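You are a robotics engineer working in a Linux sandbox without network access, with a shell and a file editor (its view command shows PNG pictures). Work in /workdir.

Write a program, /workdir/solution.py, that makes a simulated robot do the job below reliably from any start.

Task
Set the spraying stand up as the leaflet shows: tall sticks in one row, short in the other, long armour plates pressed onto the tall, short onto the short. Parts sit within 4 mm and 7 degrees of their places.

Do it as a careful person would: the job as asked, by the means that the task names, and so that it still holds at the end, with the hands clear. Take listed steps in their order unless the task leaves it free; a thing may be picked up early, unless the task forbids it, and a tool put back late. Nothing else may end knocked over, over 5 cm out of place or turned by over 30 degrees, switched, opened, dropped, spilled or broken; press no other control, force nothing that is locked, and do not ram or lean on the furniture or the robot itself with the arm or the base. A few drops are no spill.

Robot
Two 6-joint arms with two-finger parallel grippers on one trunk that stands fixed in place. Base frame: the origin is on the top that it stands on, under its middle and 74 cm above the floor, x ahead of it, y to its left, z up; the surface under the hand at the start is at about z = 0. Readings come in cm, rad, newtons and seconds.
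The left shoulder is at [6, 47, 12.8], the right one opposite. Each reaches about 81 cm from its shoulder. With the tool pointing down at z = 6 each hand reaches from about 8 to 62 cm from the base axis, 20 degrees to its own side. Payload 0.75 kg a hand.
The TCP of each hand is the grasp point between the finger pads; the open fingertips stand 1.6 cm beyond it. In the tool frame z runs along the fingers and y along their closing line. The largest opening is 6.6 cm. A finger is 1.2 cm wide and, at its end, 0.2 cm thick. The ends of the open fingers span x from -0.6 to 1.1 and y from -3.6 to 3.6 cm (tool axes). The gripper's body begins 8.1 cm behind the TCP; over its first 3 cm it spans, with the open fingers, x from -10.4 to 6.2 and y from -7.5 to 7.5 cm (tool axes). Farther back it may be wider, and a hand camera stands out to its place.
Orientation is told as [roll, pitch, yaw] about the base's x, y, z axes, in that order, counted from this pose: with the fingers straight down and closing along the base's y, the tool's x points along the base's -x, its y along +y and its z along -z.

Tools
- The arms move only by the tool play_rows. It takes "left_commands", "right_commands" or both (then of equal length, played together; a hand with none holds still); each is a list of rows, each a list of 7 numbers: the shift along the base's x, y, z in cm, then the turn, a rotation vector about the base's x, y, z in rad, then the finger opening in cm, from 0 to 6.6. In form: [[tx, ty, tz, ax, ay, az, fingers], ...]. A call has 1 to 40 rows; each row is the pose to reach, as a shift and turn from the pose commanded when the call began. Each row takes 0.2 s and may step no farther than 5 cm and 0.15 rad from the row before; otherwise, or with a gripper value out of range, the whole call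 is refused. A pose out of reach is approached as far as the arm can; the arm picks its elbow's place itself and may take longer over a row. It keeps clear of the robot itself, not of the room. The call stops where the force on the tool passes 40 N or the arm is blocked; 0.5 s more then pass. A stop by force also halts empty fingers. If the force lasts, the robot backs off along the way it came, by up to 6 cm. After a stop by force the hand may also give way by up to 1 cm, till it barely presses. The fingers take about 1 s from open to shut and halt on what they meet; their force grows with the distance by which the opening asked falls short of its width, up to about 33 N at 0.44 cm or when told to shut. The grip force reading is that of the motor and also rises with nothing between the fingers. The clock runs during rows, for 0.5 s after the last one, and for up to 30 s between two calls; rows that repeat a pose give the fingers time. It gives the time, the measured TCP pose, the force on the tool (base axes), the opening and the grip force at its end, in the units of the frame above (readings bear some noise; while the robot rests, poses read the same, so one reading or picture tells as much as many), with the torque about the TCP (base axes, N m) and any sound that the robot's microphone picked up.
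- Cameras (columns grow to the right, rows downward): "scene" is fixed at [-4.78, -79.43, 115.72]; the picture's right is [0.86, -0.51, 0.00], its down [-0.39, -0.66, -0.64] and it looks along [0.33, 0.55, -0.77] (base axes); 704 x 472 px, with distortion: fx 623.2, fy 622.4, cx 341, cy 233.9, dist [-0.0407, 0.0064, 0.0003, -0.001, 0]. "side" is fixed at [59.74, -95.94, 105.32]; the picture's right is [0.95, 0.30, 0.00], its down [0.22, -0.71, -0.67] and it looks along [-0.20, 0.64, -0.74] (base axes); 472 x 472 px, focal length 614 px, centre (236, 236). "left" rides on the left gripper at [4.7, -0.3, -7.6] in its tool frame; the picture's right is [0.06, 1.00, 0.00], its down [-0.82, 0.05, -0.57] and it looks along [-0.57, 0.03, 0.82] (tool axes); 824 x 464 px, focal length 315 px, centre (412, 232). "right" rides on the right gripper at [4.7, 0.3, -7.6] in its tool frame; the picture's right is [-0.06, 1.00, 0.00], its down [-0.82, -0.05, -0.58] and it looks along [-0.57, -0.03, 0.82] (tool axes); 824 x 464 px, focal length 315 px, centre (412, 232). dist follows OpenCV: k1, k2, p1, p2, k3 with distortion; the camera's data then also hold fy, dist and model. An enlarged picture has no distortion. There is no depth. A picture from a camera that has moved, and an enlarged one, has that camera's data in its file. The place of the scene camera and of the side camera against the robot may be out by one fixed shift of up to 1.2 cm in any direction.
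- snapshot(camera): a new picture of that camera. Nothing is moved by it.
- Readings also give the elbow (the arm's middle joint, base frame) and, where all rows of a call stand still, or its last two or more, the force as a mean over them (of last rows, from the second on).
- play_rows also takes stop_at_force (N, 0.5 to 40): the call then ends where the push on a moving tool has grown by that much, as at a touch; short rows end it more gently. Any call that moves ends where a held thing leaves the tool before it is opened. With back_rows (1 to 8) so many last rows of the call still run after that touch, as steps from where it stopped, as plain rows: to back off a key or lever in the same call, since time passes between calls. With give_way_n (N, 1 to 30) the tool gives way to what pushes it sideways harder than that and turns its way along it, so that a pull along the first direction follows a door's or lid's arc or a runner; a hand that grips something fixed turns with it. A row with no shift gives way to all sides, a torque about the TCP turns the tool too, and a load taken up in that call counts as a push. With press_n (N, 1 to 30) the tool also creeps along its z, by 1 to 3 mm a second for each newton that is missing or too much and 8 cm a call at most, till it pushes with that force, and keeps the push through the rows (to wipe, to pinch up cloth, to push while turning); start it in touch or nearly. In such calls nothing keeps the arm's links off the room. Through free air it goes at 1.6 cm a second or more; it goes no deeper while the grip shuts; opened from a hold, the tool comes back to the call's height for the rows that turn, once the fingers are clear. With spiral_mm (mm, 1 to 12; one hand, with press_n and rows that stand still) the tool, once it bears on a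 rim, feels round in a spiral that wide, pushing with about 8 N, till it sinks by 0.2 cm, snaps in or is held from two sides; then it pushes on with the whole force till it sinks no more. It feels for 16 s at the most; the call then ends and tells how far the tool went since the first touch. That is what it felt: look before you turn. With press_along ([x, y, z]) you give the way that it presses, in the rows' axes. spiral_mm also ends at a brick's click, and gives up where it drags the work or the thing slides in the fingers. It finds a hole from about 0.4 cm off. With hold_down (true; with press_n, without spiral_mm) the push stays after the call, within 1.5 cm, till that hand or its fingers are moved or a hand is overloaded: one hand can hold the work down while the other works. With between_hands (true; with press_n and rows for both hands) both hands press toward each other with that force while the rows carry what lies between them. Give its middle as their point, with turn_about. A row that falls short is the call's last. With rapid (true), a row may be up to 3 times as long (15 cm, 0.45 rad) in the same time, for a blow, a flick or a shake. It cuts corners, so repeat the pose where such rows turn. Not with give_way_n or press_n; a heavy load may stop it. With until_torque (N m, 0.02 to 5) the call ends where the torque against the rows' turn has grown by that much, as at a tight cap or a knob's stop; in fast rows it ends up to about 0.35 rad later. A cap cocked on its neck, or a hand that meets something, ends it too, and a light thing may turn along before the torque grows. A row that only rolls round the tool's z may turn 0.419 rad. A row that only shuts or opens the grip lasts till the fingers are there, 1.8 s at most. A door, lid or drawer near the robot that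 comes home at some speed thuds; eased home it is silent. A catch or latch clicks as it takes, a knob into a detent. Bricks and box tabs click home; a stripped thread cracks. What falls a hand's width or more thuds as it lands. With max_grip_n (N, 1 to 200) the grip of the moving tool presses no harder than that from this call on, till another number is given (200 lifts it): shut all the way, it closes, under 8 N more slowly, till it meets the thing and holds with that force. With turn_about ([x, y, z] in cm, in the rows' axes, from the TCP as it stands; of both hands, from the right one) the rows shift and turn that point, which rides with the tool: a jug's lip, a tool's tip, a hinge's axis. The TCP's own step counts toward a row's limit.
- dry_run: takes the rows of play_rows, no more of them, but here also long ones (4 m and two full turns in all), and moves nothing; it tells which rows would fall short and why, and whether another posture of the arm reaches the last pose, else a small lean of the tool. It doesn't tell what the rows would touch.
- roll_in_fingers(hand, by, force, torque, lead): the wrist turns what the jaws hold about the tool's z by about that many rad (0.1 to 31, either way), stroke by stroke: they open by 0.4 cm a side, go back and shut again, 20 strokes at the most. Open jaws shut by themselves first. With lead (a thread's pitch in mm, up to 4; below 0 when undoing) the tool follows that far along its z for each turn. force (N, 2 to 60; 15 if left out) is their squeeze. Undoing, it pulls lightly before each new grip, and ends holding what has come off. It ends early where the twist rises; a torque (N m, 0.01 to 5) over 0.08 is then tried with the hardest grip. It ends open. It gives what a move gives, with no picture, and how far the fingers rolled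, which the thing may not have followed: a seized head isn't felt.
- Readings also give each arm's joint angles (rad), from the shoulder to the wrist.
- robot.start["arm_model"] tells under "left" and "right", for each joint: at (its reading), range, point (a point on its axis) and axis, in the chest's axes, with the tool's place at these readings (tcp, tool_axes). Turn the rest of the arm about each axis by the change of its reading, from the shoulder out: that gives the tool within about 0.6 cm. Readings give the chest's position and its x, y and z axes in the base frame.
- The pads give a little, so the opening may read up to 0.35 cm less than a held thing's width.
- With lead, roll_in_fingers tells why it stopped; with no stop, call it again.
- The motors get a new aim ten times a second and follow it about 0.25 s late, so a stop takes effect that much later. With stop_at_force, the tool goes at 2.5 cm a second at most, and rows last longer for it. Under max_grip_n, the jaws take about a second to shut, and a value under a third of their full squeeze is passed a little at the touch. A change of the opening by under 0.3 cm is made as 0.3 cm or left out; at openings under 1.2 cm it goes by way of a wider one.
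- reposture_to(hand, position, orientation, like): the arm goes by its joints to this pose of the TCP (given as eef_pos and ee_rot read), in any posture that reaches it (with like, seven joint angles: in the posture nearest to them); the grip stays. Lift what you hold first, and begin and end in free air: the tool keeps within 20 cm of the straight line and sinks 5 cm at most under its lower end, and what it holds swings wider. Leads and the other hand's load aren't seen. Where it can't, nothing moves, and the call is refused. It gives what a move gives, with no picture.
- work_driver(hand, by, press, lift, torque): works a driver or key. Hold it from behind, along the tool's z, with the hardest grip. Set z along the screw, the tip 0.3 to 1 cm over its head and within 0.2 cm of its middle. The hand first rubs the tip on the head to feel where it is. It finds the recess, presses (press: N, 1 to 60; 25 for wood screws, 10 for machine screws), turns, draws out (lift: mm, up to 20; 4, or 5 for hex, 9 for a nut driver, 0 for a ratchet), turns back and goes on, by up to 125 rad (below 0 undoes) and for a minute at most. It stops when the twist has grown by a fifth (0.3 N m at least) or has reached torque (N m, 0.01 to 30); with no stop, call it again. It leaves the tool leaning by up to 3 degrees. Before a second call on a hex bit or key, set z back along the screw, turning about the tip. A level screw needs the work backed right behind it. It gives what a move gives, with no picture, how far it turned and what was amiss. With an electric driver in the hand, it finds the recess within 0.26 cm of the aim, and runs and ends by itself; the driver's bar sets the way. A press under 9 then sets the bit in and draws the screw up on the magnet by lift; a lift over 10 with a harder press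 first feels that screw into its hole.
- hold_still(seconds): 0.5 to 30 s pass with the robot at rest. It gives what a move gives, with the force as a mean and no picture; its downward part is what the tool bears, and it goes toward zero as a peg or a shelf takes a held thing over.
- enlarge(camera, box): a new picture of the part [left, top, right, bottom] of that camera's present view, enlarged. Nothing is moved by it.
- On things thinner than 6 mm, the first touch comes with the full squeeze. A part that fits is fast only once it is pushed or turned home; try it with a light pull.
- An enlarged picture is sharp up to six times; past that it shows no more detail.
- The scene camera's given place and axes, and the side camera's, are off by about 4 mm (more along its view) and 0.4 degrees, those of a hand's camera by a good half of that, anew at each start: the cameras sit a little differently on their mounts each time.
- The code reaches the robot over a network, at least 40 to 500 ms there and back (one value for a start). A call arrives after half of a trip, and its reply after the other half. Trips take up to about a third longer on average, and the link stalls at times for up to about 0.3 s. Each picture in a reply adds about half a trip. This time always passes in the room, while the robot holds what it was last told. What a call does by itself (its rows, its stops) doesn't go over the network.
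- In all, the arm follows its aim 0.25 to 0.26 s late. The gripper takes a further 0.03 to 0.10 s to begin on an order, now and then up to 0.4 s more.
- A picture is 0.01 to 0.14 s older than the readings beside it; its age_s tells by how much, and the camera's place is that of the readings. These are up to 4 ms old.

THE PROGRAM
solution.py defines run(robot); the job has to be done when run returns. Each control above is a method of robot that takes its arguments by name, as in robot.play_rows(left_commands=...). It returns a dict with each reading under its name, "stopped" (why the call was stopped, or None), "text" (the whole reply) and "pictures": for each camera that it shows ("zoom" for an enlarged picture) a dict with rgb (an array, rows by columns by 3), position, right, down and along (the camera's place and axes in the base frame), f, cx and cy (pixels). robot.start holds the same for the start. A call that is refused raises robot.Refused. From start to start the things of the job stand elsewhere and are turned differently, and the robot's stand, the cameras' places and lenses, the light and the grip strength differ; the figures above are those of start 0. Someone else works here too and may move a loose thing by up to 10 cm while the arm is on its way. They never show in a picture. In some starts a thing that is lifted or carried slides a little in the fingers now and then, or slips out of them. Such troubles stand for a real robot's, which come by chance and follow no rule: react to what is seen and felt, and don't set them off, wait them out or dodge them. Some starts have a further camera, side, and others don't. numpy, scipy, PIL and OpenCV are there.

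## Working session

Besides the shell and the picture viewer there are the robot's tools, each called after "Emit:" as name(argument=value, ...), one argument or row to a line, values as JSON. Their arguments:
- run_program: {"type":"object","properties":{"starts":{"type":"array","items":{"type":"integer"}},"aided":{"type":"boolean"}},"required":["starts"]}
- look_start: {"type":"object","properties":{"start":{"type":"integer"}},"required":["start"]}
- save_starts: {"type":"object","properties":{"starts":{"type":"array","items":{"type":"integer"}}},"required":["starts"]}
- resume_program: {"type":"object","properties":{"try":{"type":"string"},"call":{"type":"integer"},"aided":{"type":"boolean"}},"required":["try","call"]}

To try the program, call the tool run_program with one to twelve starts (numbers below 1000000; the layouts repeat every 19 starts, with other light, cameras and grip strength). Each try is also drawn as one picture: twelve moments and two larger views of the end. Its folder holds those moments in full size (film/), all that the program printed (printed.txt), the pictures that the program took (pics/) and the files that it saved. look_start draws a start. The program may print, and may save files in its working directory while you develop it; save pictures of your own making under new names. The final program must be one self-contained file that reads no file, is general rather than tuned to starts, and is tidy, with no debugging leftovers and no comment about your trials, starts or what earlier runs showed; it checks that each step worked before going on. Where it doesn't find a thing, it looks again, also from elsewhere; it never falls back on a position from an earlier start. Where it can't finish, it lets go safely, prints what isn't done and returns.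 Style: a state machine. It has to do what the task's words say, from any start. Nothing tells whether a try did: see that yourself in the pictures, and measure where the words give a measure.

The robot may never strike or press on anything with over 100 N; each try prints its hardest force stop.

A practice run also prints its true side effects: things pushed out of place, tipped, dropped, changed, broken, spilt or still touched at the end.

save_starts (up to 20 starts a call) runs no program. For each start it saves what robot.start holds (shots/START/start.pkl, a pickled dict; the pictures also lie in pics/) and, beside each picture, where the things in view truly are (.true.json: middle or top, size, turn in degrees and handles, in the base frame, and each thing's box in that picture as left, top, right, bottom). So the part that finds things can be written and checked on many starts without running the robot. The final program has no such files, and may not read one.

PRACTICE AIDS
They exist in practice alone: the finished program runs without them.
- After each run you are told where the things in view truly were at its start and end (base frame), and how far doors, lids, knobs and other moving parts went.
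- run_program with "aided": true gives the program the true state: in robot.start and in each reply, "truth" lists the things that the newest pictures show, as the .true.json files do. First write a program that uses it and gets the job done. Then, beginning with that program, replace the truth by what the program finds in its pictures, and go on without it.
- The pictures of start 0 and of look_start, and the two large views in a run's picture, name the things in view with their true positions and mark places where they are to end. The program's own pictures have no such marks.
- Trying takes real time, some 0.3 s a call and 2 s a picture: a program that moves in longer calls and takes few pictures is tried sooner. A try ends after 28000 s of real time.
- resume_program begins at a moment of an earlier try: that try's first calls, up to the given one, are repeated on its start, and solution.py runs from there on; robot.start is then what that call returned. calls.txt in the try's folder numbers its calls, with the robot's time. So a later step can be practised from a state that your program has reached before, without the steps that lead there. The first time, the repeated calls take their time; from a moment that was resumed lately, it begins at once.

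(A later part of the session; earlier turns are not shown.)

```bash
cd /workdir; ls; wc -l src/*.py; cat dev/build.sh
```

```text
__pycache__
dev
pics
runs
shots
solution.py
src
src_016
src_018
src_019
src_028
src_029
src_030
start0
v
   138 src/10_head.py
   116 src/20_kin.py
   213 src/25_arm.py
   224 src/30_view.py
   187 src/40_locate.py
   422 src/50_things.py
   347 src/60_world.py
   310 src/70_plan.py
    94 src/80_hold.py
   494 src/90_job.py
  2545 total
#!/bin/bash
cd /workdir; cat src/*.py > dev/lib.py; cat src/*.py "$@" > solution.py; python3 -m py_compile solution.py
```

```bash
cd /workdir; cat src/90_job.py
```

```text
# -------------------------------------------------------- the state machine

class State(enum.Enum):
    ORIENT = "calibrate the arms and find the fixtures"
    CHOOSE = "decide which part goes where next"
    SEARCH = "look for parts that are not accounted for"
    APPROACH = "hover over the part and measure it"
    GRIP = "close the fingers on the part"
    CARRY = "bring the part over its place"
    ALIGN = "line the part up just above its place"
    INSERT = "put a stick into its hole"
    PRESS = "press a plate onto its stick"
    SET_DOWN = "lay a part on the mat"
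    LAY_ASIDE = "get rid of a part that is held badly"
    RELEASE = "let go and draw back"
    CHECK = "see that the part is where it was put"
    THUMB = "press a stiff plate home with the shut fingers"
    TURN = "turn a mounted plate into line"
    INSPECT = "look over the whole stand"
    RECOVER = "get clear after a step went wrong"
    FINISH = "park the arms and report"


class Job:
    # Tool poses for the first looks, for the left arm: offset from the mat's middle, yaw and lean in degrees.
    SURVEY = [((0, 37, 25), -90, -10), ((-8, 25, 22), 0, -15), ((-10, 20, 20), -180, -5),
              ((4, 17, 20), -70, 5), ((-6, 22, 17), -45, 20), ((6, 32, 20), 40, 0)]
    MAX_TROUBLES, MAX_SEARCHES, MAX_INSPECTIONS, MAX_STATES = 40, 14, 16, 1200
    MAX_FAILURES = 5
    SKEW_TOLERANCE = 3.5 * DEG

    def __init__(self, robot):
        self.robot = robot
        self.random = np.random.default_rng(0)
        self.balance = {name: white_balance(picture["rgb"]) for name, picture in robot.start["pictures"].items()}
        self.world = self.locator = self.arm = None
        self.leg = self.hold = self.place = self.goal = None
        self.twist, self.opening = np.eye(4), WIDE_OPEN
        self.troubles = self.searches = self.inspections = 0
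        self.cleared, self.inspected = set(), set()

    def run(self):
        state = State.ORIENT
        for _ in range(self.MAX_STATES):
            state = self.step(state)
            if state is State.FINISH or self.troubles > self.MAX_TROUBLES:
                break
        if self.hold:
            self.step(State.LAY_ASIDE)
        self.step(State.FINISH)

    def step(self, state):
        try:
            return getattr(self, state.name.lower())()
        except (Trouble, self.robot.Refused) as trouble:
            print(f"Could not {state.value}: {trouble}")
            self.troubles += 1
            return State.FINISH if state is State.ORIENT else State.RECOVER

    # Looking and moving

    def look(self):
        name = self.arm.name
        picture = self.robot.snapshot(camera=name)["pictures"][name]
        if self.balance[name] is None:
            self.balance[name] = white_balance(picture["rgb"])
        view = View(picture, self.balance["scene"] if self.balance[name] is None else self.balance[name])
        view.marks = self.locator.locate(self.arm, view)
        return view

    def try_travel(self, T, opening=None):
        """Takes the tool to the pose T, if there is a free way; empty fingers open so far."""
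        arm = self.arm
        balls = self.hold.balls() if self.hold else hand_balls(max(arm.opening, opening))
        waypoints = Room(self.world, arm).path(arm.joints_for(T), balls)
        if waypoints is not None:
            arm.grip = arm.grip if self.hold else opening
            arm.move(waypoints)
        return waypoints is not None

    def travel(self, T, opening=None):
        if not self.try_travel(T, opening):
            raise Trouble(f"there is no free way for the {self.arm.name} arm")

    def park(self):
        self.travel(pose(self.arm.kin.shoulder + (27, 0, 11), tool_rotation(0, 10 * DEG)), self.arm.grip)

    def use(self, arm):
        """Makes this arm the one at work; the other one waits at its own side."""
        if self.arm not in (None, arm):
            self.park()
        self.arm = arm

    def look_at(self, points, weights):
        vantage = find_vantage(self.world, points, weights, self.arm, self.random)
        if vantage is None:
            raise Trouble("no arm can get a view")
        self.use(vantage[0])
        self.travel(vantage[1], WIDE_OPEN)
        return self.look()

    def survey(self, arm, jitter):
        self.use(arm)
        views = []
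        for shift, yaw, lean in self.SURVEY:
            position = self.world.mat[:3, 3] + np.multiply(shift, (1, arm.side, 1))
            position[:2] += self.random.uniform(-jitter, jitter, 2)
            self.travel(pose(position, tool_rotation(yaw * arm.side * DEG, lean * DEG)), WIDE_OPEN)
            views.append(self.look())
        return [view for view in views if view.marks]

    def find_fixtures(self, views):
        """Seeks the stand, the racks and the leaflet in these views; tells whether stand and racks are known now."""
        world = self.world
        if not self.locator.stand_known:
            stand = find_stand(views, world.mat)
            if stand is None:
                return False
            world.calibration.x[:3], self.locator.stand_known = stand, True
        for kind in (TALL_STICK, SHORT_STICK):
            rack = None if kind in world.racks else find_rack(views, world.mat, kind)
            if rack is not None:
                world.add_rack(kind, rack, views)
        world.leaflet = find_leaflet(views, world.mat)
        return len(world.racks) == 2

    def measure_hold(self, strict=True):
        """Looks how the part sits in the fingers; unless strict, it is enough that they feel it."""
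        view = self.look()
        if self.hold.lost or (not self.hold.measure(view, self.world) and strict):
            raise Trouble(f"the {self.hold.kind.name} does not show in the fingers")
        return view

    def place_pose(self):
        """The pose in which the held part is to be let go."""
        return (self.world.seat(*self.place.mount) if self.place.mount else self.place.T) @ self.twist

    def over_place(self, height):
        """The point so far above where the held part's foot is to end."""
        return apply(self.place_pose(), (height - self.hold.kind.half[2]) * EZ)

    def miss(self):
        """How far the held part's foot is beside its place, and how far above it."""
        gap = apply(self.arm.tool, self.hold.foot) - self.over_place(0)
        return np.linalg.norm(gap[:2]), gap[2]

    def reach_mounted(self, T):
        """Hovers over the mounted plate in question as if it had the pose T; returns the leg that grips it so."""
        part = self.world.mounted[self.place.mount]
        part.failures += 1
        self.inspected.clear()
        self.leg = leg = find_handle(self.world, part, T)
        if leg is None:
            raise Trouble(f"the {part.kind.name} is out of reach")
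        self.use(leg.arm)
        self.travel(backed(T @ leg.grasp, BACK_OFF), leg.opening)
        self.look()
        return leg

    # Choosing

    def blocked_later(self):
        """A leg that moves a plate from where the growing rows would wall it in, or None."""
        world, later = self.world, copy.copy(self.world)
        stand = Solids([(world.calibration.stand, (*STAND_HALF, STAND_TOP))])
        for part in world.loose:
            kind, earlier = part.kind, list(STEPS)[:list(STEPS).index(part.kind)]
            pending = {place.mount: Part(other, place.T) for other in earlier for place in world.open_places(other)}
            if isinstance(kind, Stick) or not pending or part in self.cleared or stand.distance(part.centre) > 5.9:
                continue
            later.loose = [other for other in world.loose if other.kind not in earlier]
            later.mounted = {**world.mounted, **pending}
            now, then = (Planner(state, kind, [part]).route(state.resting_places(kind), direct=True)
                         for state in (world, later))
            if now and (then is None or then.cost > now.cost + 1.5) and part.failures < 3:
                return Planner(world, kind, [part]).route(world.resting_places(kind, upright=True)) or now
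            self.cleared.add(part)
        return None

    def next_leg(self, kind):
        """The next leg towards the place that is begun or, else, the one that is hardest to fill."""
        world = self.world
        parts = [part for part in world.loose if part.kind is kind and part.failures < self.MAX_FAILURES]
        planner = Planner(world, kind, parts)
        places = [place for place in world.open_places(kind) if world.is_free(kind, place.T)]
        for choice in ([place for place in places if place.mount == self.goal], places):
            routes = [(leg, place) for place in choice for leg in [planner.route([place])] if leg]
            if routes:
                leg, place = max(routes, key=lambda route: route[0].cost)
                self.goal = place.mount
                return leg
        for part in world.loose:
            if not all(world.is_free(kind, place.T, only=part) for place in world.open_places(kind)):
                return Planner(world, part.kind, [part]).route(world.resting_places(part.kind))
        return None

    def touch_up(self):
        """The state that sets right a mounted plate which is not home or not in line, or None."""
        for mount, part in self.world.mounted.items():
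            if isinstance(part.kind, Plate) and part.failures < self.MAX_FAILURES:
                self.place = Place(self.world.seat(*mount), mount=mount)
                if not part.home and part.failures < self.MAX_FAILURES - 1:
                    return State.THUMB
                if abs(self.world.skew(mount)) > self.SKEW_TOLERANCE:
                    return State.TURN
        return None

    # States

    def orient(self):
        pictures = self.robot.start["pictures"]
        fixed = [name for name in ("scene", "side") if self.balance.get(name) is not None]
        mat = find_mat([View(pictures[name], self.balance[name]) for name in fixed]) if fixed else None
        if mat is None:
            raise Trouble("the mat does not show")
        calibration = Calibration(("left", "right"), np.r_[mat[:2, 3], 0])
        arms = [Arm(self.robot, name, calibration) for name in ("left", "right")]
        self.world, self.locator, self.arm = World(calibration, mat, arms), Locator(calibration, mat, arms), arms[1]
        views = {arm: [] for arm in arms}
        for turn, arm in enumerate(3 * arms):
            views[arm] = views[arm][-3:] + self.survey(arm, 3.0 * (turn > 1))
            seen = sum(views.values(), [])
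            if min(map(len, views.values())) >= 3 and self.find_fixtures(seen):
                self.world.suspect()
                for view in seen:
                    self.world.scan(view)
                return State.CHOOSE
        raise Trouble("the stand or a rack of sticks does not show")

    def choose(self):
        world, self.leg = self.world, None
        kind = next((kind for kind in STEPS if world.open_places(kind)), None)
        state = self.touch_up()
        if state or kind is None:
            return state or State.INSPECT
        if any(world.missing(kind) > 0 for kind in STEPS) and self.searches < self.MAX_SEARCHES:
            return State.SEARCH
        self.leg = self.blocked_later() or self.next_leg(kind)
        if self.leg is None:
            self.searches, self.troubles = 0, self.troubles + 5
            world.loose = [part for part in world.loose if part.kind is not kind]
            world.suspect()
            raise Trouble(f"no {kind.name} is in sight and in reach")
        return State.APPROACH

    def search(self):
        world = self.world
        self.searches += 1
        doubtful = [part.centre + 0.7 * EZ for part in world.loose if isinstance(part.kind, Plate)
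                    and part.best_scale < 12]
        world.scan(self.look_at(np.vstack([world.cells, *doubtful]), np.r_[world.unseen + 1e-6, [3.0] * len(doubtful)]))
        if all(world.missing(kind) <= 0 for kind in STEPS):
            self.searches = 0
        return State.CHOOSE

    def approach(self):
        leg, world = self.leg, self.world
        part, kind = leg.part, leg.part.kind
        part.failures += 0.4
        self.inspected.clear()
        self.use(leg.arm)
        for _ in range(3):
            hover = backed(part.T @ leg.grasp, BACK_OFF)
            self.travel(hover, leg.opening)
            view = self.look()
            if not world.study(part, view):
                world.forget(part)
                raise Trouble(f"the {kind.name} does not show where it was")
            world.scan(view)
            leg.opening = Room(world, self.arm, part).opening_for(part.T @ leg.grasp, leg.width)
            if part not in world.loose or part.kind is not kind or leg.opening is None:
                break
            if is_near(hover, backed(part.T @ leg.grasp, BACK_OFF), 1.0, 8 * DEG):
                return State.GRIP
        return State.CHOOSE

    def grip(self):
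        leg, arm, part = self.leg, self.arm, self.leg.part
        part.failures += 0.6
        arm.grip, before = leg.opening, part.T
        arm.glide(backed(part.T @ leg.grasp, 2.2))
        if not self.world.study(part, self.look()) or not is_near(before, part.T, 0.6, 10 * DEG):
            raise Trouble(f"the {part.kind.name} is not where it was")
        if arm.settle(part.T @ leg.grasp, Hold.PADS[:3, 3]) > 0.5:
            raise Trouble(f"the fingers do not get down to the {part.kind.name}")
        hold = Hold(arm, part, leg.width)
        arm.set_grip(0)
        if not leg.width - 0.45 < arm.opening < leg.width + 0.6:
            raise Trouble(f"the fingers closed to {arm.opening} cm on a {part.kind.name}")
        self.hold, self.place, self.twist = hold, leg.place, np.eye(4)
        self.world.loose.remove(part)
        if isinstance(part.kind, Stick) and part.upright:
            arm.creep(hold.pinch, part.centre * [1, 1, 0] + (apply(arm.tool, hold.pinch)[2] + 1.2) * EZ, stride=0.65)
        arm.glide(shifted(arm.tool, (part.centre[2] + LIFT - apply(arm.tool, hold.T[:3, 3])[2]) * EZ), speed=1.0)
        return State.CARRY

    def carry(self):
        hold, world = self.hold, self.world
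        hold.attempts += 1
        if hold.attempts > 9:
            return State.LAY_ASIDE
        self.measure_hold(strict=False)
        room, grasps = Room(world, self.arm), Grasps([(inv(hold.T), hold.width, 0.0, hold.firm)])
        places = []
        if hold.attempts <= 6:
            places = [self.place] + (world.open_places(hold.kind) if self.place.mount else [])
        for place in places + world.resting_places(hold.kind):
            on_mat = not (place.mount or place.in_hole)
            reach = Reach([room], hold.kind, place, grasps, hold.kind.SETTLING if on_mat else (0,))
            reach.check(0, 0)
            if np.isfinite(reach.best[0, 0]) and world.is_ready(hold.kind, place):
                chosen, self.opening = reach.choices[0, 0]
                self.place, self.twist = place, inv(place.T) @ chosen
                if self.try_travel(shifted(chosen @ inv(hold.T), LIFT * EZ)):
                    return State.ALIGN
        return State.LAY_ASIDE

    def align(self):
        hold, arm, place = self.hold, self.arm, self.place
        before = hold.T
        self.world.scan(self.measure_hold(strict=False))
        if not is_near(before, hold.T, 0.8, 8 * DEG) or not self.world.is_ready(hold.kind, place):
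            return State.CARRY
        if not (place.mount or place.in_hole):
            return State.SET_DOWN
        if np.linalg.norm(offset(self.place_pose(), arm.tool @ hold.T)[3:]) > 2 * DEG or self.miss()[0] > 0.5:
            arm.glide(shifted(self.place_pose() @ inv(hold.T), (LIFT - 0.3) * EZ), speed=1.0)
        stick = isinstance(hold.kind, Stick)
        arm.creep(hold.foot, self.over_place(0.4 + (Stick.PEG if stick else Stick.PIN)), stride=0.7)
        for _ in range(3):
            self.measure_hold()
            if self.miss()[0] < 0.17:
                return State.INSERT if stick else State.PRESS
            arm.trim(hold.foot, self.over_place(0))
        raise Trouble(f"the {hold.kind.name} does not come over its place")

    def insert(self):
        """The stick is led all the way in and pushed home; it is never let fall into its hole."""
        hold, arm = self.hold, self.arm
        self.world.calibration.loosen_stand()
        arm.creep(hold.foot, self.over_place(Stick.PEG - 0.8))
        self.measure_hold()
        aside, height = self.miss()
        if aside > 0.4 or height > Stick.PEG - 0.35:
            raise Trouble(f"the {hold.kind.name} misses its hole")
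        home = self.over_place(np.linalg.norm(hold.pinch - hold.foot))
        arm.creep(hold.pinch, home)
        for _ in arm.push(hold.pinch, home[2], (5, 9, 11)):
            if self.miss()[1] < -0.5:
                break
        arm.relax()
        return State.RELEASE

    def press(self):
        """The plate is tried lightly on its pin, and eased again, before it is loaded."""
        hold, arm = self.hold, self.arm
        self.world.calibration.loosen_stand()
        snaps = arm.snaps
        for height in (0.0, 1.1, 0.0):
            if arm.snaps == snaps:
                arm.creep(hold.foot, self.over_place(height))
        if arm.snaps == snaps and self.miss()[1] < 0.8:
            for _ in arm.push(hold.foot, self.over_place(0.25)[2], (6, 9, 12, 15, 18, 20, 22, 24, 26)):
                if arm.snaps > snaps or not -0.45 < self.miss()[1] < 0.65:
                    break
            arm.relax()
        hold.part.home = arm.snaps > snaps
        if not hold.part.home:
            self.measure_hold()
            if self.miss()[1] < -0.8:
                self.world.strike_off((hold.kind.stick, self.place.mount[1]))
            if not is_near(arm.tool @ hold.T, self.place_pose(), 0.5, 10 * DEG):
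                raise Trouble(f"the {hold.kind.name} does not go onto its pin")
        return State.RELEASE

    def set_down(self):
        self.arm.settle(shifted(self.place_pose() @ inv(self.hold.T), 0.08 * EZ), self.hold.T[:3, 3])
        return State.RELEASE

    def lay_aside(self):
        arm, hold = self.arm, self.hold
        tool = next((tool for tool in find_drops(self.world, hold) if self.try_travel(shifted(tool, LIFT * EZ))), None)
        self.look()
        if tool is None:
            room = Room(self.world, arm)
            falls = np.arange(0, 30, 0.2)
            gaps = np.minimum(*room.gaps(arm.joints_for([shifted(arm.tool, -fall * EZ) for fall in falls]), hold.balls()))
            tool = shifted(arm.tool, -falls[np.argmin(gaps > 0.2)] * EZ)
        arm.settle(tool, hold.T[:3, 3])
        arm.set_grip(arm.opening + 1.5)
        self.hold, self.searches = None, 0
        self.world.suspect(apply(arm.tool, hold.T[:3, 3]))
        arm.glide(backed(arm.tool, BACK_OFF))
        self.world.scan(self.look())
        return State.CHOOSE

    def release(self):
        arm, part, place = self.arm, self.hold.part, self.place
        self.hold = self.leg = None
        part.T, part.sights, part.failures = place.T, [], 0
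        if place.mount:
            self.world.mounted[place.mount] = part
        else:
            self.world.loose.append(part)
        arm.set_grip(self.opening)
        arm.glide(backed(arm.tool, BACK_OFF))
        return State.CHECK

    def check(self):
        view = self.look()
        if self.place.mount:
            self.world.verify(self.place.mount, view)
        self.world.scan(view)
        return State.CHOOSE

    def thumb(self):
        leg = self.reach_mounted(self.place.T)
        arm, part, seat, snaps = self.arm, leg.part, self.world.seat(*self.place.mount), self.arm.snaps
        arm.set_grip(0)
        tool, top = seat @ leg.grasp, apply(seat, part.kind.half * EZ)
        tip = min(finger_corners(0, 1, FINGER[:1])[::2], key=lambda corner: apply(tool, corner)[2])
        arm.glide(shifted(tool, top + 1.4 * EZ - apply(tool, tip)), speed=1.0)
        arm.trim(tip, top)
        arm.creep(tip, top + 0.6 * EZ)
        if np.linalg.norm((apply(arm.tool, tip) - top)[:2]) > 0.35:
            raise Trouble(f"the fingers do not come over the {part.kind.name}")
        for _ in arm.push(tip, top[2] + 0.2, range(8, 37, 4)):
            if arm.snaps > snaps or apply(arm.tool, tip)[2] < top[2] - 0.6:
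                break
        arm.relax()
        part.home = arm.snaps > snaps
        arm.glide(shifted(backed(arm.tool, BACK_OFF - 2), EZ))
        arm.set_grip(WIDE_OPEN)
        return State.CHECK

    def turn(self):
        """Fingers that shut on a plate's sides turn it, with its stick, into line with themselves."""
        mount = self.place.mount
        skew = self.world.skew(mount)
        twist = flat_pose(0, 0, skew - np.clip(skew, -20 * DEG, 20 * DEG))
        leg = self.reach_mounted(self.place.T @ twist)
        arm, aim = self.arm, self.world.seat(*mount) @ twist
        arm.glide(backed(aim @ leg.grasp, 2.2))
        if arm.settle(aim @ leg.grasp, Hold.PADS[:3, 3]) > 0.4:
            raise Trouble(f"the fingers do not get round the {leg.part.kind.name}")
        arm.set_grip(0)
        arm.set_grip(leg.opening)
        leg.part.T = aim
        arm.glide(backed(arm.tool, BACK_OFF))
        return State.CHECK

    def inspect(self):
        world = self.world
        waiting = [mount for mount in world.mounted if isinstance(mount[0], Plate) and mount not in self.inspected]
        if not waiting or self.inspections >= self.MAX_INSPECTIONS:
            return State.FINISH
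        self.inspections += 1
        view = self.look_at(np.array([world.seat(*mount)[:3, 3] + 0.8 * EZ for mount in waiting]), np.ones(len(waiting)))
        self.inspected.update(mount for mount in waiting if world.verify(mount, view))
        return State.CHOOSE

    def recover(self):
        arm, hold = self.arm, self.hold
        if hold and not hold.lost:
            aside, height = self.miss()
            if aside < 2 and height < LIFT - 0.5:
                arm.creep(hold.foot, apply(arm.tool, hold.foot) + (LIFT - max(height, 0)) * EZ)
            return State.CARRY
        if hold:
            self.hold, self.searches = None, 0
            self.world.suspect(arm.tool[:3, 3])
        elif self.leg:
            self.world.failed_grasps.append((self.leg.arm, self.leg.part.T @ self.leg.grasp))
        arm.set_grip(max(arm.opening + 1.0, 3.0))
        if np.minimum(*Room(self.world, arm).gaps(arm.q, hand_balls(arm.opening))) < 1.5:
            arm.glide(backed(arm.tool, 4.0))
        self.world.scan(self.look())
        return State.CHOOSE

    def finish(self):
        mounted = self.world.mounted if self.world else {}
        undone = [f"{kind.name} {hole % 4 + 1}" for kind, holes in STEPS.items() for hole in holes
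                  if (kind, hole) not in mounted or (isinstance(kind, Plate) and not (
                      mounted[kind, hole].home and abs(self.world.skew((kind, hole))) < 7 * DEG))]
        print("Not done: " + ", ".join(undone) if undone else "The stand is set up.")
        if self.arm:
            self.park()
        return State.FINISH


def run(robot):
    Job(robot).run()
```

```bash
cd /workdir; cat src/10_head.py src/20_kin.py src/25_arm.py
```

```text
"""Sets up the spraying stand: tall sticks, long plates, short sticks, short plates.

The arms are calibrated as they work, from what the hand cameras see of the
mat's grid and the stand's rings. Every part is located, picked, measured in
the fingers, put in its place and then checked in a new picture.
Lengths are in cm, angles in rad; poses are 4 x 4 matrices in the base frame.
"""
import copy
import enum
import itertools
from dataclasses import dataclass, field

import cv2
import numpy as np
from numpy.linalg import inv
from scipy.ndimage import gaussian_filter1d
from scipy.optimize import least_squares
from scipy.spatial.transform import Rotation

DEG = np.pi / 180
PIXEL_CENTRE = 0.5
EX, EY, EZ = np.eye(3)
CORNERS = np.array(list(itertools.product((-1, 1), repeat=3)))
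LATTICE = np.mgrid[-1:1:9j, -1:1:5j, -1:1:9j].reshape(3, -1).T

# Sizes of the things on the table.
MAT_HALF = np.array([15.0, 40.0])
MAT_TOP = 0.8
GRID_STEP = 5.0
GRID_MARGIN = 2.0
LABEL = np.array([[x, y, MAT_TOP] for x in (-15.1, -13.2) for y in (21.5, 37.7)])
STAND_HALF = np.array([5.8, 11.3])
STAND_TOP = 3.2
HOLE_PITCH = 5.4
RING_RADIUS = 0.78
RACK_HALF = np.array([1.8, 10.0, 0.95])
RACK_TOP = 2.7
RACK_HOLES = np.array([[0, y, RACK_HALF[2]] for y in (-7.5, -2.5, 2.5, 7.5)])
LEAFLET_WIDTH, LEAFLET_LENGTH, LEAFLET_SLOPE = 42.5, 28.0, 56 * DEG
HOLES = np.array([[row * HOLE_PITCH / 2, col * HOLE_PITCH / 2, STAND_TOP]
                  for row in (1, -1) for col in (-3, -1, 1, 3)])


class Trouble(Exception):
    """A step did not work; the state machine decides what to do about it."""


# ---------------------------------------------------------------- geometry

def unit(v):
    v = np.asarray(v, float)
    return v / np.maximum(np.linalg.norm(v, axis=-1, keepdims=True), 1e-12)


def rot(vector):
    return Rotation.from_rotvec(vector).as_matrix()


def rotvec(matrix):
    return Rotation.from_matrix(matrix).as_rotvec()


def pose(position=(0, 0, 0), rotation=None):
    T = np.eye(4)
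    T[:3, 3] = position
    if rotation is not None:
        T[:3, :3] = rotation
    return T


def flat_pose(x, y, yaw, z=0.0):
    return pose((x, y, z), rot(EZ * yaw))


def apply(T, points):
    return np.asarray(points, float) @ T[:3, :3].T + T[:3, 3]


def shifted(T, shift):
    T = np.array(T)
    T[..., :3, 3] += shift
    return T


def backed(T, distance):
    """Tool poses drawn back along their fingers."""
    return shifted(T, -distance * T[..., :3, 2])


def nudged(T, step):
    """T shifted by step[:3] and turned by step[3:], both in its own axes."""
    return T @ pose(step[:3], rot(step[3:]))


def offset(A, B):
    """The step that nudges A onto B."""
    D = inv(A) @ B
    return np.r_[D[:3, 3], rotvec(D[:3, :3])]


def is_near(A, B, distance, angle):
    step = offset(A, B)
    return np.linalg.norm(step[:3]) < distance and np.linalg.norm(step[3:]) < angle


def angle_between(a, b):
    return float(np.arccos(np.clip(unit(a) @ unit(b), -1, 1)))


def angle_about(axis, a, b):
    """Signed angle about axis from a to b; a and b may be stacks of vectors."""
    a = a - (a @ axis)[..., None] * axis
    b = b - (b @ axis)[..., None] * axis
    return np.arctan2(np.cross(a, b) @ axis, np.sum(a * b, -1))


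def wrap(angle):
    return (angle + np.pi) % (2 * np.pi) - np.pi


def ramp(value, low, high):
    return np.clip((value - low) / (high - low), 0, 1)


def orthonormal(columns):
    u, _, v = np.linalg.svd(np.array(columns, float).T)
    return u @ v


def camera_pose(picture):
    return pose(picture["position"], orthonormal([picture[key] for key in ("right", "down", "along")]))


def tool_rotation(yaw, lean=0.0):
    """Fingers down, then leant towards the heading yaw; the camera trails behind."""
    return rot(EZ * yaw) @ rot(-EY * lean) @ np.diag([-1.0, 1.0, -1.0])


# -------------------------------------------------------------- kinematics

class Kinematics:
    """Forward and inverse kinematics of one arm, for stacks of postures."""
    MOVING = [0, 1, 3, 4, 5, 6]

    def __init__(self, model, chest):
        self.q0 = np.array(model["at"])[self.MOVING]
        self.limits = np.array(model["range"])[self.MOVING]
        self.points = np.array(model["point"])[self.MOVING] + chest
        self.axes = unit(np.array(model["axis"])[self.MOVING])
        self.tool = pose(np.array(model["tcp"]) + chest, orthonormal(model["tool_axes"]))
        self.cross = np.array([np.cross(np.eye(3), axis) for axis in self.axes])
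        self.shoulder, elbow, wrist = self.points[[1, 2, 4]]
        self.wrist_in_tool = apply(inv(self.tool), wrist)
        outward = unit((wrist - self.shoulder) * [1, 1, 0])
        bones = np.array([elbow - self.shoulder, wrist - elbow])
        self.lengths = np.linalg.norm(bones, axis=1)
        upper, fore = np.arctan2(bones[:, 2], bones @ outward)
        self.angles0 = np.array([np.arctan2(outward[1], outward[0]), upper, fore - upper])
        self.signs = np.sign([self.axes[0, 2], *(self.axes[1:3] @ np.cross(outward, EZ))])
        self.bend0 = angle_about(self.axes[4], self.axes[3], self.axes[5])

    def _turn(self, joint, angle):
        K, angle = self.cross[joint], np.asarray(angle)[..., None, None]
        return np.eye(3) + np.sin(angle) * K + (1 - np.cos(angle)) * (K @ K)

    def chain(self, q):
        """Tool poses, and a point and the axis of every joint."""
        q = np.asarray(q, float)
        R = np.broadcast_to(np.eye(3), q.shape[:-1] + (3, 3))
        t = np.zeros(q.shape[:-1] + (3,))
        points, axes = [], []
        for j in range(6):
            points.append(R @ self.points[j] + t)
            axes.append(R @ self.axes[j])
            R = R @ self._turn(j, q[..., j] - self.q0[j])
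            t = points[-1] - R @ self.points[j]
        T = np.zeros(q.shape[:-1] + (4, 4))
        T[..., :3, :3], T[..., :3, 3], T[..., 3, 3] = R, t, 1
        return T @ self.tool, np.stack(points, -2), np.stack(axes, -2)

    def forward(self, q):
        return self.chain(q)[0]

    def inverse(self, T):
        """Elbow-up postures for the tool poses T; NaN where out of reach."""
        R = T[..., :3, :3]
        wrist = R @ self.wrist_in_tool + T[..., :3, 3] - self.shoulder
        span = np.linalg.norm(wrist, axis=-1)
        a, b = self.lengths
        with np.errstate(invalid="ignore"):
            upper = np.arcsin(wrist[..., 2] / span) + np.arccos((a * a + span ** 2 - b * b) / (2 * a * span))
            elbow = -np.arccos((span ** 2 - a * a - b * b) / (2 * a * b))
        angles = np.stack([np.arctan2(wrist[..., 1], wrist[..., 0]), upper, elbow], -1)
        turn = np.zeros(span.shape + (6,))
        turn[..., :3] = wrap(angles - self.angles0) * self.signs
        arm = self._turn(0, turn[..., 0]) @ self._turn(1, turn[..., 1]) @ self._turn(2, turn[..., 2])
        rest = np.swapaxes(arm, -1, -2) @ R @ self.tool[:3, :3].T
        roll_axis = rest @ self.axes[5]
        bend = np.arccos(np.clip(roll_axis @ self.axes[3], -1, 1))
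        turn[..., 4] = np.sign(self.bend0) * bend - self.bend0
        bent = self._turn(4, turn[..., 4])
        turn[..., 3] = angle_about(self.axes[3], bent @ self.axes[5], roll_axis)
        rest = np.swapaxes(self._turn(3, turn[..., 3]) @ bent, -1, -2) @ rest
        turn[..., 5] = angle_about(self.axes[5], self.axes[4], rest @ self.axes[4])
        return wrap(self.q0 + turn)

    def comfort(self, q):
        """Least room left (rad) to a joint limit, a stretched elbow or a straight wrist."""
        limits = np.minimum(q - self.limits[:, 0], self.limits[:, 1] - q).min(-1)
        elbow = -(self.angles0[2] + self.signs[2] * (q[..., 2] - self.q0[2])) - 0.35
        wrist = np.abs(self.bend0 + q[..., 4] - self.q0[4]) - 0.25
        return np.nan_to_num(np.minimum(limits, np.minimum(elbow, wrist)), nan=-9.0)

    def gravity_arms(self, q):
        """Lever of the hand's weight about each joint, in units of 30 cm."""
        T, points, axes = self.chain(q)
        centre = T[..., :3, 3] - 12 * T[..., :3, 2] - 2 * T[..., :3, 0]
        return np.sum(axes * np.cross(centre[..., None, :] - points, -EZ), -1) / 30


class Calibration:
    """Kalman filter over both arms' errors and the stand's place on the mat."""
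    OFFSET, SAG, PLAY, BASE, EYE = slice(0, 6), slice(6, 12), slice(12, 18), slice(18, 21), slice(21, 27)
    SIZE = 27
    PLAY_SIGMA = np.array([1.5, 1.5, 1.5, 2.5, 2.5, 3.0]) * 1e-3

    def __init__(self, names, stand):
        per_arm = np.r_[np.array([2, 2, 2, 4, 4, 4]) * DEG, 0, 0.01, 0.01, 0.02, 0.02, 0,
                        self.PLAY_SIGMA, 1.5, 1.5, 0.4, [0.25] * 3, [0.3 * DEG] * 3]
        self.blocks = {name: slice(3 + i * self.SIZE, 3 + (i + 1) * self.SIZE) for i, name in enumerate(names)}
        self.x = np.r_[stand, np.zeros(self.SIZE * len(names))]
        self.P = np.diag(np.r_[0.2, 0.2, 1.0 * DEG, np.tile(per_arm, len(names))] ** 2)

    @property
    def stand(self):
        return flat_pose(*self.x[:3])

    def errors(self, name):
        return self.x[self.blocks[name]]

    def loosen_stand(self):
        """A push may shift the stand within its cleats."""
        self.P[:3, :3] += np.diag([0.06, 0.06, 0.25 * DEG]) ** 2

    def forget_play(self, name, travel):
        """The play in a joint changes as the arm moves on."""
        keep = np.exp(-(np.abs(travel) + 0.3 * np.abs(travel).max()) / 0.15)
        index = np.arange(len(self.x))[self.blocks[name]][self.PLAY]
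        self.x[index] *= keep
        self.P[index] *= keep[:, None]
        self.P[:, index] *= keep
        self.P[index, index] += (1 - keep ** 2) * self.PLAY_SIGMA ** 2


# -------------------------------------------------------------------- arms

WIDE_OPEN = 6.6
FINGER_TIP = 1.65
# Cross-sections of a finger in tool axes: z, x from, x to, gap behind the pad, thickness.
FINGER = np.array([[FINGER_TIP, -0.35, 0.7, 0.0, 0.2], [0.0, -1.0, 0.95, 0.05, 0.9], [-2.0, -2.0, 1.45, 0.2, 1.8],
                   [-4.6, -3.2, 2.5, 0.4, 2.7], [-5.6, -3.0, 2.4, 0.4, 2.7]])
# Balls that cover the rest of the hand, in tool axes: x, y, z, radius.
HAND_BODY = np.array([[x, y, -8.6, 1.7] for x in (-1.4, 1.4) for y in np.linspace(-6.3, 6.3, 8)]
                     + [[4.8, y, -8.7, 1.9] for y in (-0.7, 0.7)] + [[3.2, 0, -11.0, 2.2]]
                     + [[x, 0, -11.7, 3.0] for x in (-4.5, -7.3, -10.0)]
                     + [[0, y, -12.0, 3.3] for y in (-2, 2)] + [[0, 0, -16.0, 3.5], [0, 0, -20.0, 4.0]])


def finger_corners(opening, side, sections=FINGER):
    return np.array([[x, side * (opening / 2 + y), z]
                     for z, x0, x1, y0, y1 in sections for x in (x0, x1) for y in (y0, y1)])


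def finger_skin():
    """Small balls spread over the surface of the shut finger on the +y side."""
    balls = []
    for z in (FINGER_TIP, 1.0, 0.3, -0.5, -1.3, -2.2, -3.3, -4.6, -6.2):
        x0, x1, y0, y1 = (np.interp(-z, -FINGER[:, 0], FINGER[:, k]) for k in range(1, 5))
        balls += [[x, y, z, 0.2 * ramp(-z, 0, 4)]
                  for x in np.linspace(x0, x1, int((x1 - x0) / 1.3) + 2) for y in (y0, y1)]
    return np.array(balls)


FINGER_SKIN = finger_skin()


def hand_balls(opening):
    finger = FINGER_SKIN + [0, opening / 2, 0, 0]
    return np.vstack([finger, finger * [1, -1, 1, 1], HAND_BODY])


class Arm:
    """One arm: where its hand truly is, and moves that allow for the joints' friction and give."""
    FRICTION = np.array([2.5, 10.5, 7.5, 3.0, 3.0, 2.5]) * 1e-3
    STICKING = np.array([0, 1, 1, 0, 0, 0])
    STIFFNESS = np.array([90, 280, 340, 60, 220, 50]) * 100.0

    def __init__(self, robot, name, calibration):
        self.robot, self.name, self.calibration = robot, name, calibration
        start = robot.start
        self.kin = Kinematics(start["arm_model"][name], np.array(start["chest position"]))
        self.side = np.sign(self.kin.shoulder[1])
        self.grip = WIDE_OPEN
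        self.snaps = self.looks = 0
        self.read(start)
        self.eye = inv(self.kin.forward(self.q)) @ camera_pose(start["pictures"][name])
        self.command = self.q_seen = self.q

    def read(self, reply):
        angles = Rotation.from_euler("xyz", reply[self.name + "_ee_rot"]).as_matrix()
        q = self.kin.inverse(pose(reply[self.name + "_eef_pos"], angles @ tool_rotation(0)))
        joints = np.array(reply[self.name + "_joint angles"])[Kinematics.MOVING]
        self.q = (q + joints) / 2 if np.all(np.abs(q - joints) < 0.02) else joints
        self.opening = reply[self.name + "_opening"]
        self.snaps += "snap" in str(reply.get("heard", ""))

    def read_camera(self, camera):
        """Takes the joints' state from a picture's camera pose, and averages the camera's place on the hand."""
        self.looks += 1
        if self.looks < 6:
            self.eye = nudged(self.eye, offset(self.eye, inv(self.kin.forward(self.q)) @ camera) / (self.looks + 1))
        q = self.kin.inverse(camera @ inv(self.eye))
        self.q = q if np.all(np.abs(q - self.q) < 0.02) else self.q
        self.calibration.forget_play(self.name, self.q - self.q_seen)
        self.q_seen = self.q

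    def _bias(self, q, errors):
        C = Calibration
        return errors[..., C.OFFSET] + errors[..., C.PLAY] + errors[..., C.SAG] * self.kin.gravity_arms(q)

    def tool_at(self, q, errors=None):
        """The true tool pose at these joint readings."""
        errors = self.calibration.errors(self.name) if errors is None else errors
        T = self.kin.forward(q + self._bias(q, errors))
        T[..., :3, 3] += errors[..., Calibration.BASE]
        return T

    def camera_in_tool(self, errors=None):
        errors = self.calibration.errors(self.name) if errors is None else errors
        return nudged(self.eye, errors[Calibration.EYE])

    @property
    def tool(self):
        return self.tool_at(self.q)

    def joints_for(self, T):
        """The joint readings at which the tool truly has the poses T."""
        errors = self.calibration.errors(self.name)
        q = self.kin.inverse(shifted(np.asarray(T), -errors[Calibration.BASE]))
        return q - self._bias(q - errors[Calibration.OFFSET], errors)

    def bones(self, q):
        """The true tool poses, and the places of shoulder, elbow and wrist."""
        errors = self.calibration.errors(self.name)
        tools, points, _ = self.kin.chain(q + self._bias(q, errors))
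        return shifted(tools, errors[Calibration.BASE]), points[..., [1, 2, 4], :] + errors[Calibration.BASE]

    def play(self, commands):
        """Sends joint commands as rows; returns why the call stopped, or None."""
        origin, poses = self.kin.forward(self.command), self.kin.forward(commands)
        rows = np.c_[poses[:, :3, 3] - origin[:3, 3], rotvec(poses[:, :3, :3] @ origin[:3, :3].T),
                     np.full(len(poses), self.grip)]
        reply = self.robot.play_rows(**{self.name + "_commands": rows.tolist()})
        self.read(reply)
        stopped = reply["stopped"] or next((reply[key] for key in reply if "out of reach" in key), None)
        self.command = self.q if stopped else commands[-1]
        return stopped

    def run(self, commands):
        for part in np.array_split(np.array(commands), -(-len(commands) // 22)):
            stopped = self.play(part)
            if stopped:
                raise Trouble(f"the {self.name} arm was stopped: {stopped}")

    def _eased(self, a, b, speed):
        """Joint commands from a to b, gentle at both ends and within the limits of a row."""
        poses = self.kin.forward(np.linspace(a, b, 21))
        shift = np.linalg.norm(np.diff(poses[:, :3, 3], axis=0), axis=1).max() * 20
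        turn = np.linalg.norm(rotvec(poses[1:, :3, :3] @ poses[:-1, :3, :3].swapaxes(1, 2)), axis=1).max() * 20
        count = max(1, int(np.ceil(max(shift / speed, turn / 0.135))))
        pace = np.ones(1) if count == 1 else np.r_[0.5, np.ones(count - 1), 0.5]
        return list(a + (np.cumsum(pace) / pace.sum())[:, None] * (b - a))

    def move(self, waypoints, speed=4.0):
        """Moves through joint waypoints, each command leading its goal by the joint's friction."""
        if not np.all(np.isfinite(waypoints)):
            raise Trouble(f"a pose is out of the {self.name} arm's reach")
        start = q = self.q
        lead, commands = self.command - q, []
        for goal in waypoints:
            command = q + lead
            lead = lead + (np.sign(goal - q) * self.FRICTION - lead) * ramp(np.abs(goal - q), 0.0008, 0.003)
            commands += self._eased(command, goal + lead, speed)
            q = goal
        lead = lead * self.STICKING
        self.run(commands + commands[-1:] + [q + lead])
        lag = np.clip(self.command - self.q, -self.FRICTION, self.FRICTION)
        self.command = self.q + np.where(np.abs(q - start) > 0.015, lead, lag)

    def glide(self, T, speed=1.5):
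        """Moves the tool straight to the pose T."""
        start, way = self.tool, offset(self.tool, T)
        count = int(np.ceil(max(np.linalg.norm(way[:3]) / 1.5, np.linalg.norm(way[3:]) / 0.1, 1)))
        self.move(self.joints_for([nudged(start, way * k / count) for k in range(1, count + 1)]), speed)

    def _levers(self, point):
        """How a point of the tool moves with each joint."""
        tool, pivots, axes = self.kin.chain(self.q)
        return np.cross(axes, apply(tool, point) - pivots).T

    def _sidestep(self, point, target):
        """The change, in the joints that stick least, that brings a point of the tool plumb over target."""
        ease = np.array([1.0, 0.0, 0.0, 1.5, 2.0, 0.0])
        J = self._levers(point)[:2] * ease
        return ease * (J.T @ np.linalg.solve(J @ J.T + 9 * np.eye(2), (target - apply(self.tool, point))[:2]))

    def trim(self, point, target, tolerance=0.1):
        for _ in range(3):
            if np.linalg.norm((target - apply(self.tool, point))[:2]) > tolerance:
                self.move([self.q + self._sidestep(point, target)], speed=1.0)

    def creep(self, point, target, stride=0.5):
        """Takes a point of the tool up or down to target in short steps that keep it plumb; stops if held up."""
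        way, stalls = np.sign(target[2] - apply(self.tool, point)[2]), 0
        while stalls < 2:
            height = apply(self.tool, point)[2]
            left = way * (target[2] - height)
            if left < 0.12:
                break
            step = left / np.ceil(left / stride) + 0.2 * (stalls > 0 and left > 0.45)
            here, there = self.joints_for([self.tool, shifted(self.tool, way * step * EZ)])
            self.move([self.q + there - here + 0.8 * self._sidestep(point, target)], speed=0.6)
            stalls = 0 if way * (apply(self.tool, point)[2] - height) > 0.3 * step else stalls + 1

    def settle(self, T, point, speed=1.0):
        """Glides to the pose T and brings a point of the tool to its place there; returns the miss."""
        target = apply(T, point)
        for _ in range(2):
            self.glide(T, speed)
            if abs(apply(self.tool, point)[2] - target[2]) < 0.12:
                break
        self.trim(point, target)
        if abs(apply(self.tool, point)[2] - target[2]) > 0.22:
            self.creep(point, target)
        return np.linalg.norm(apply(self.tool, point) - target)

    def push(self, point, height, forces):
        """Presses a point of the tool down on something about so high, by each force in turn, and keeps it plumb."""
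        tool, start, levers = self.kin.forward(self.q), apply(self.tool, point), self._levers(point)
        aside, drop = np.zeros(2), min(height - start[2], 0)
        for force in forces:
            give = -levers[2] * force / self.STIFFNESS
            command = (self.kin.inverse(shifted(tool, np.r_[aside, drop]))
                       + give + np.tanh(give / self.FRICTION) * self.FRICTION)
            self.run([(command + self.command) / 2, command, command])
            yield force
            gone = apply(self.tool, point) - start
            aside, drop = aside - 0.5 * gone[:2], gone[2]

    def relax(self):
        self.run(self._eased(self.command, self.q, 1.5))

        self.grip = float(min(opening, WIDE_OPEN))
        self.run([self.command] * 3)
```

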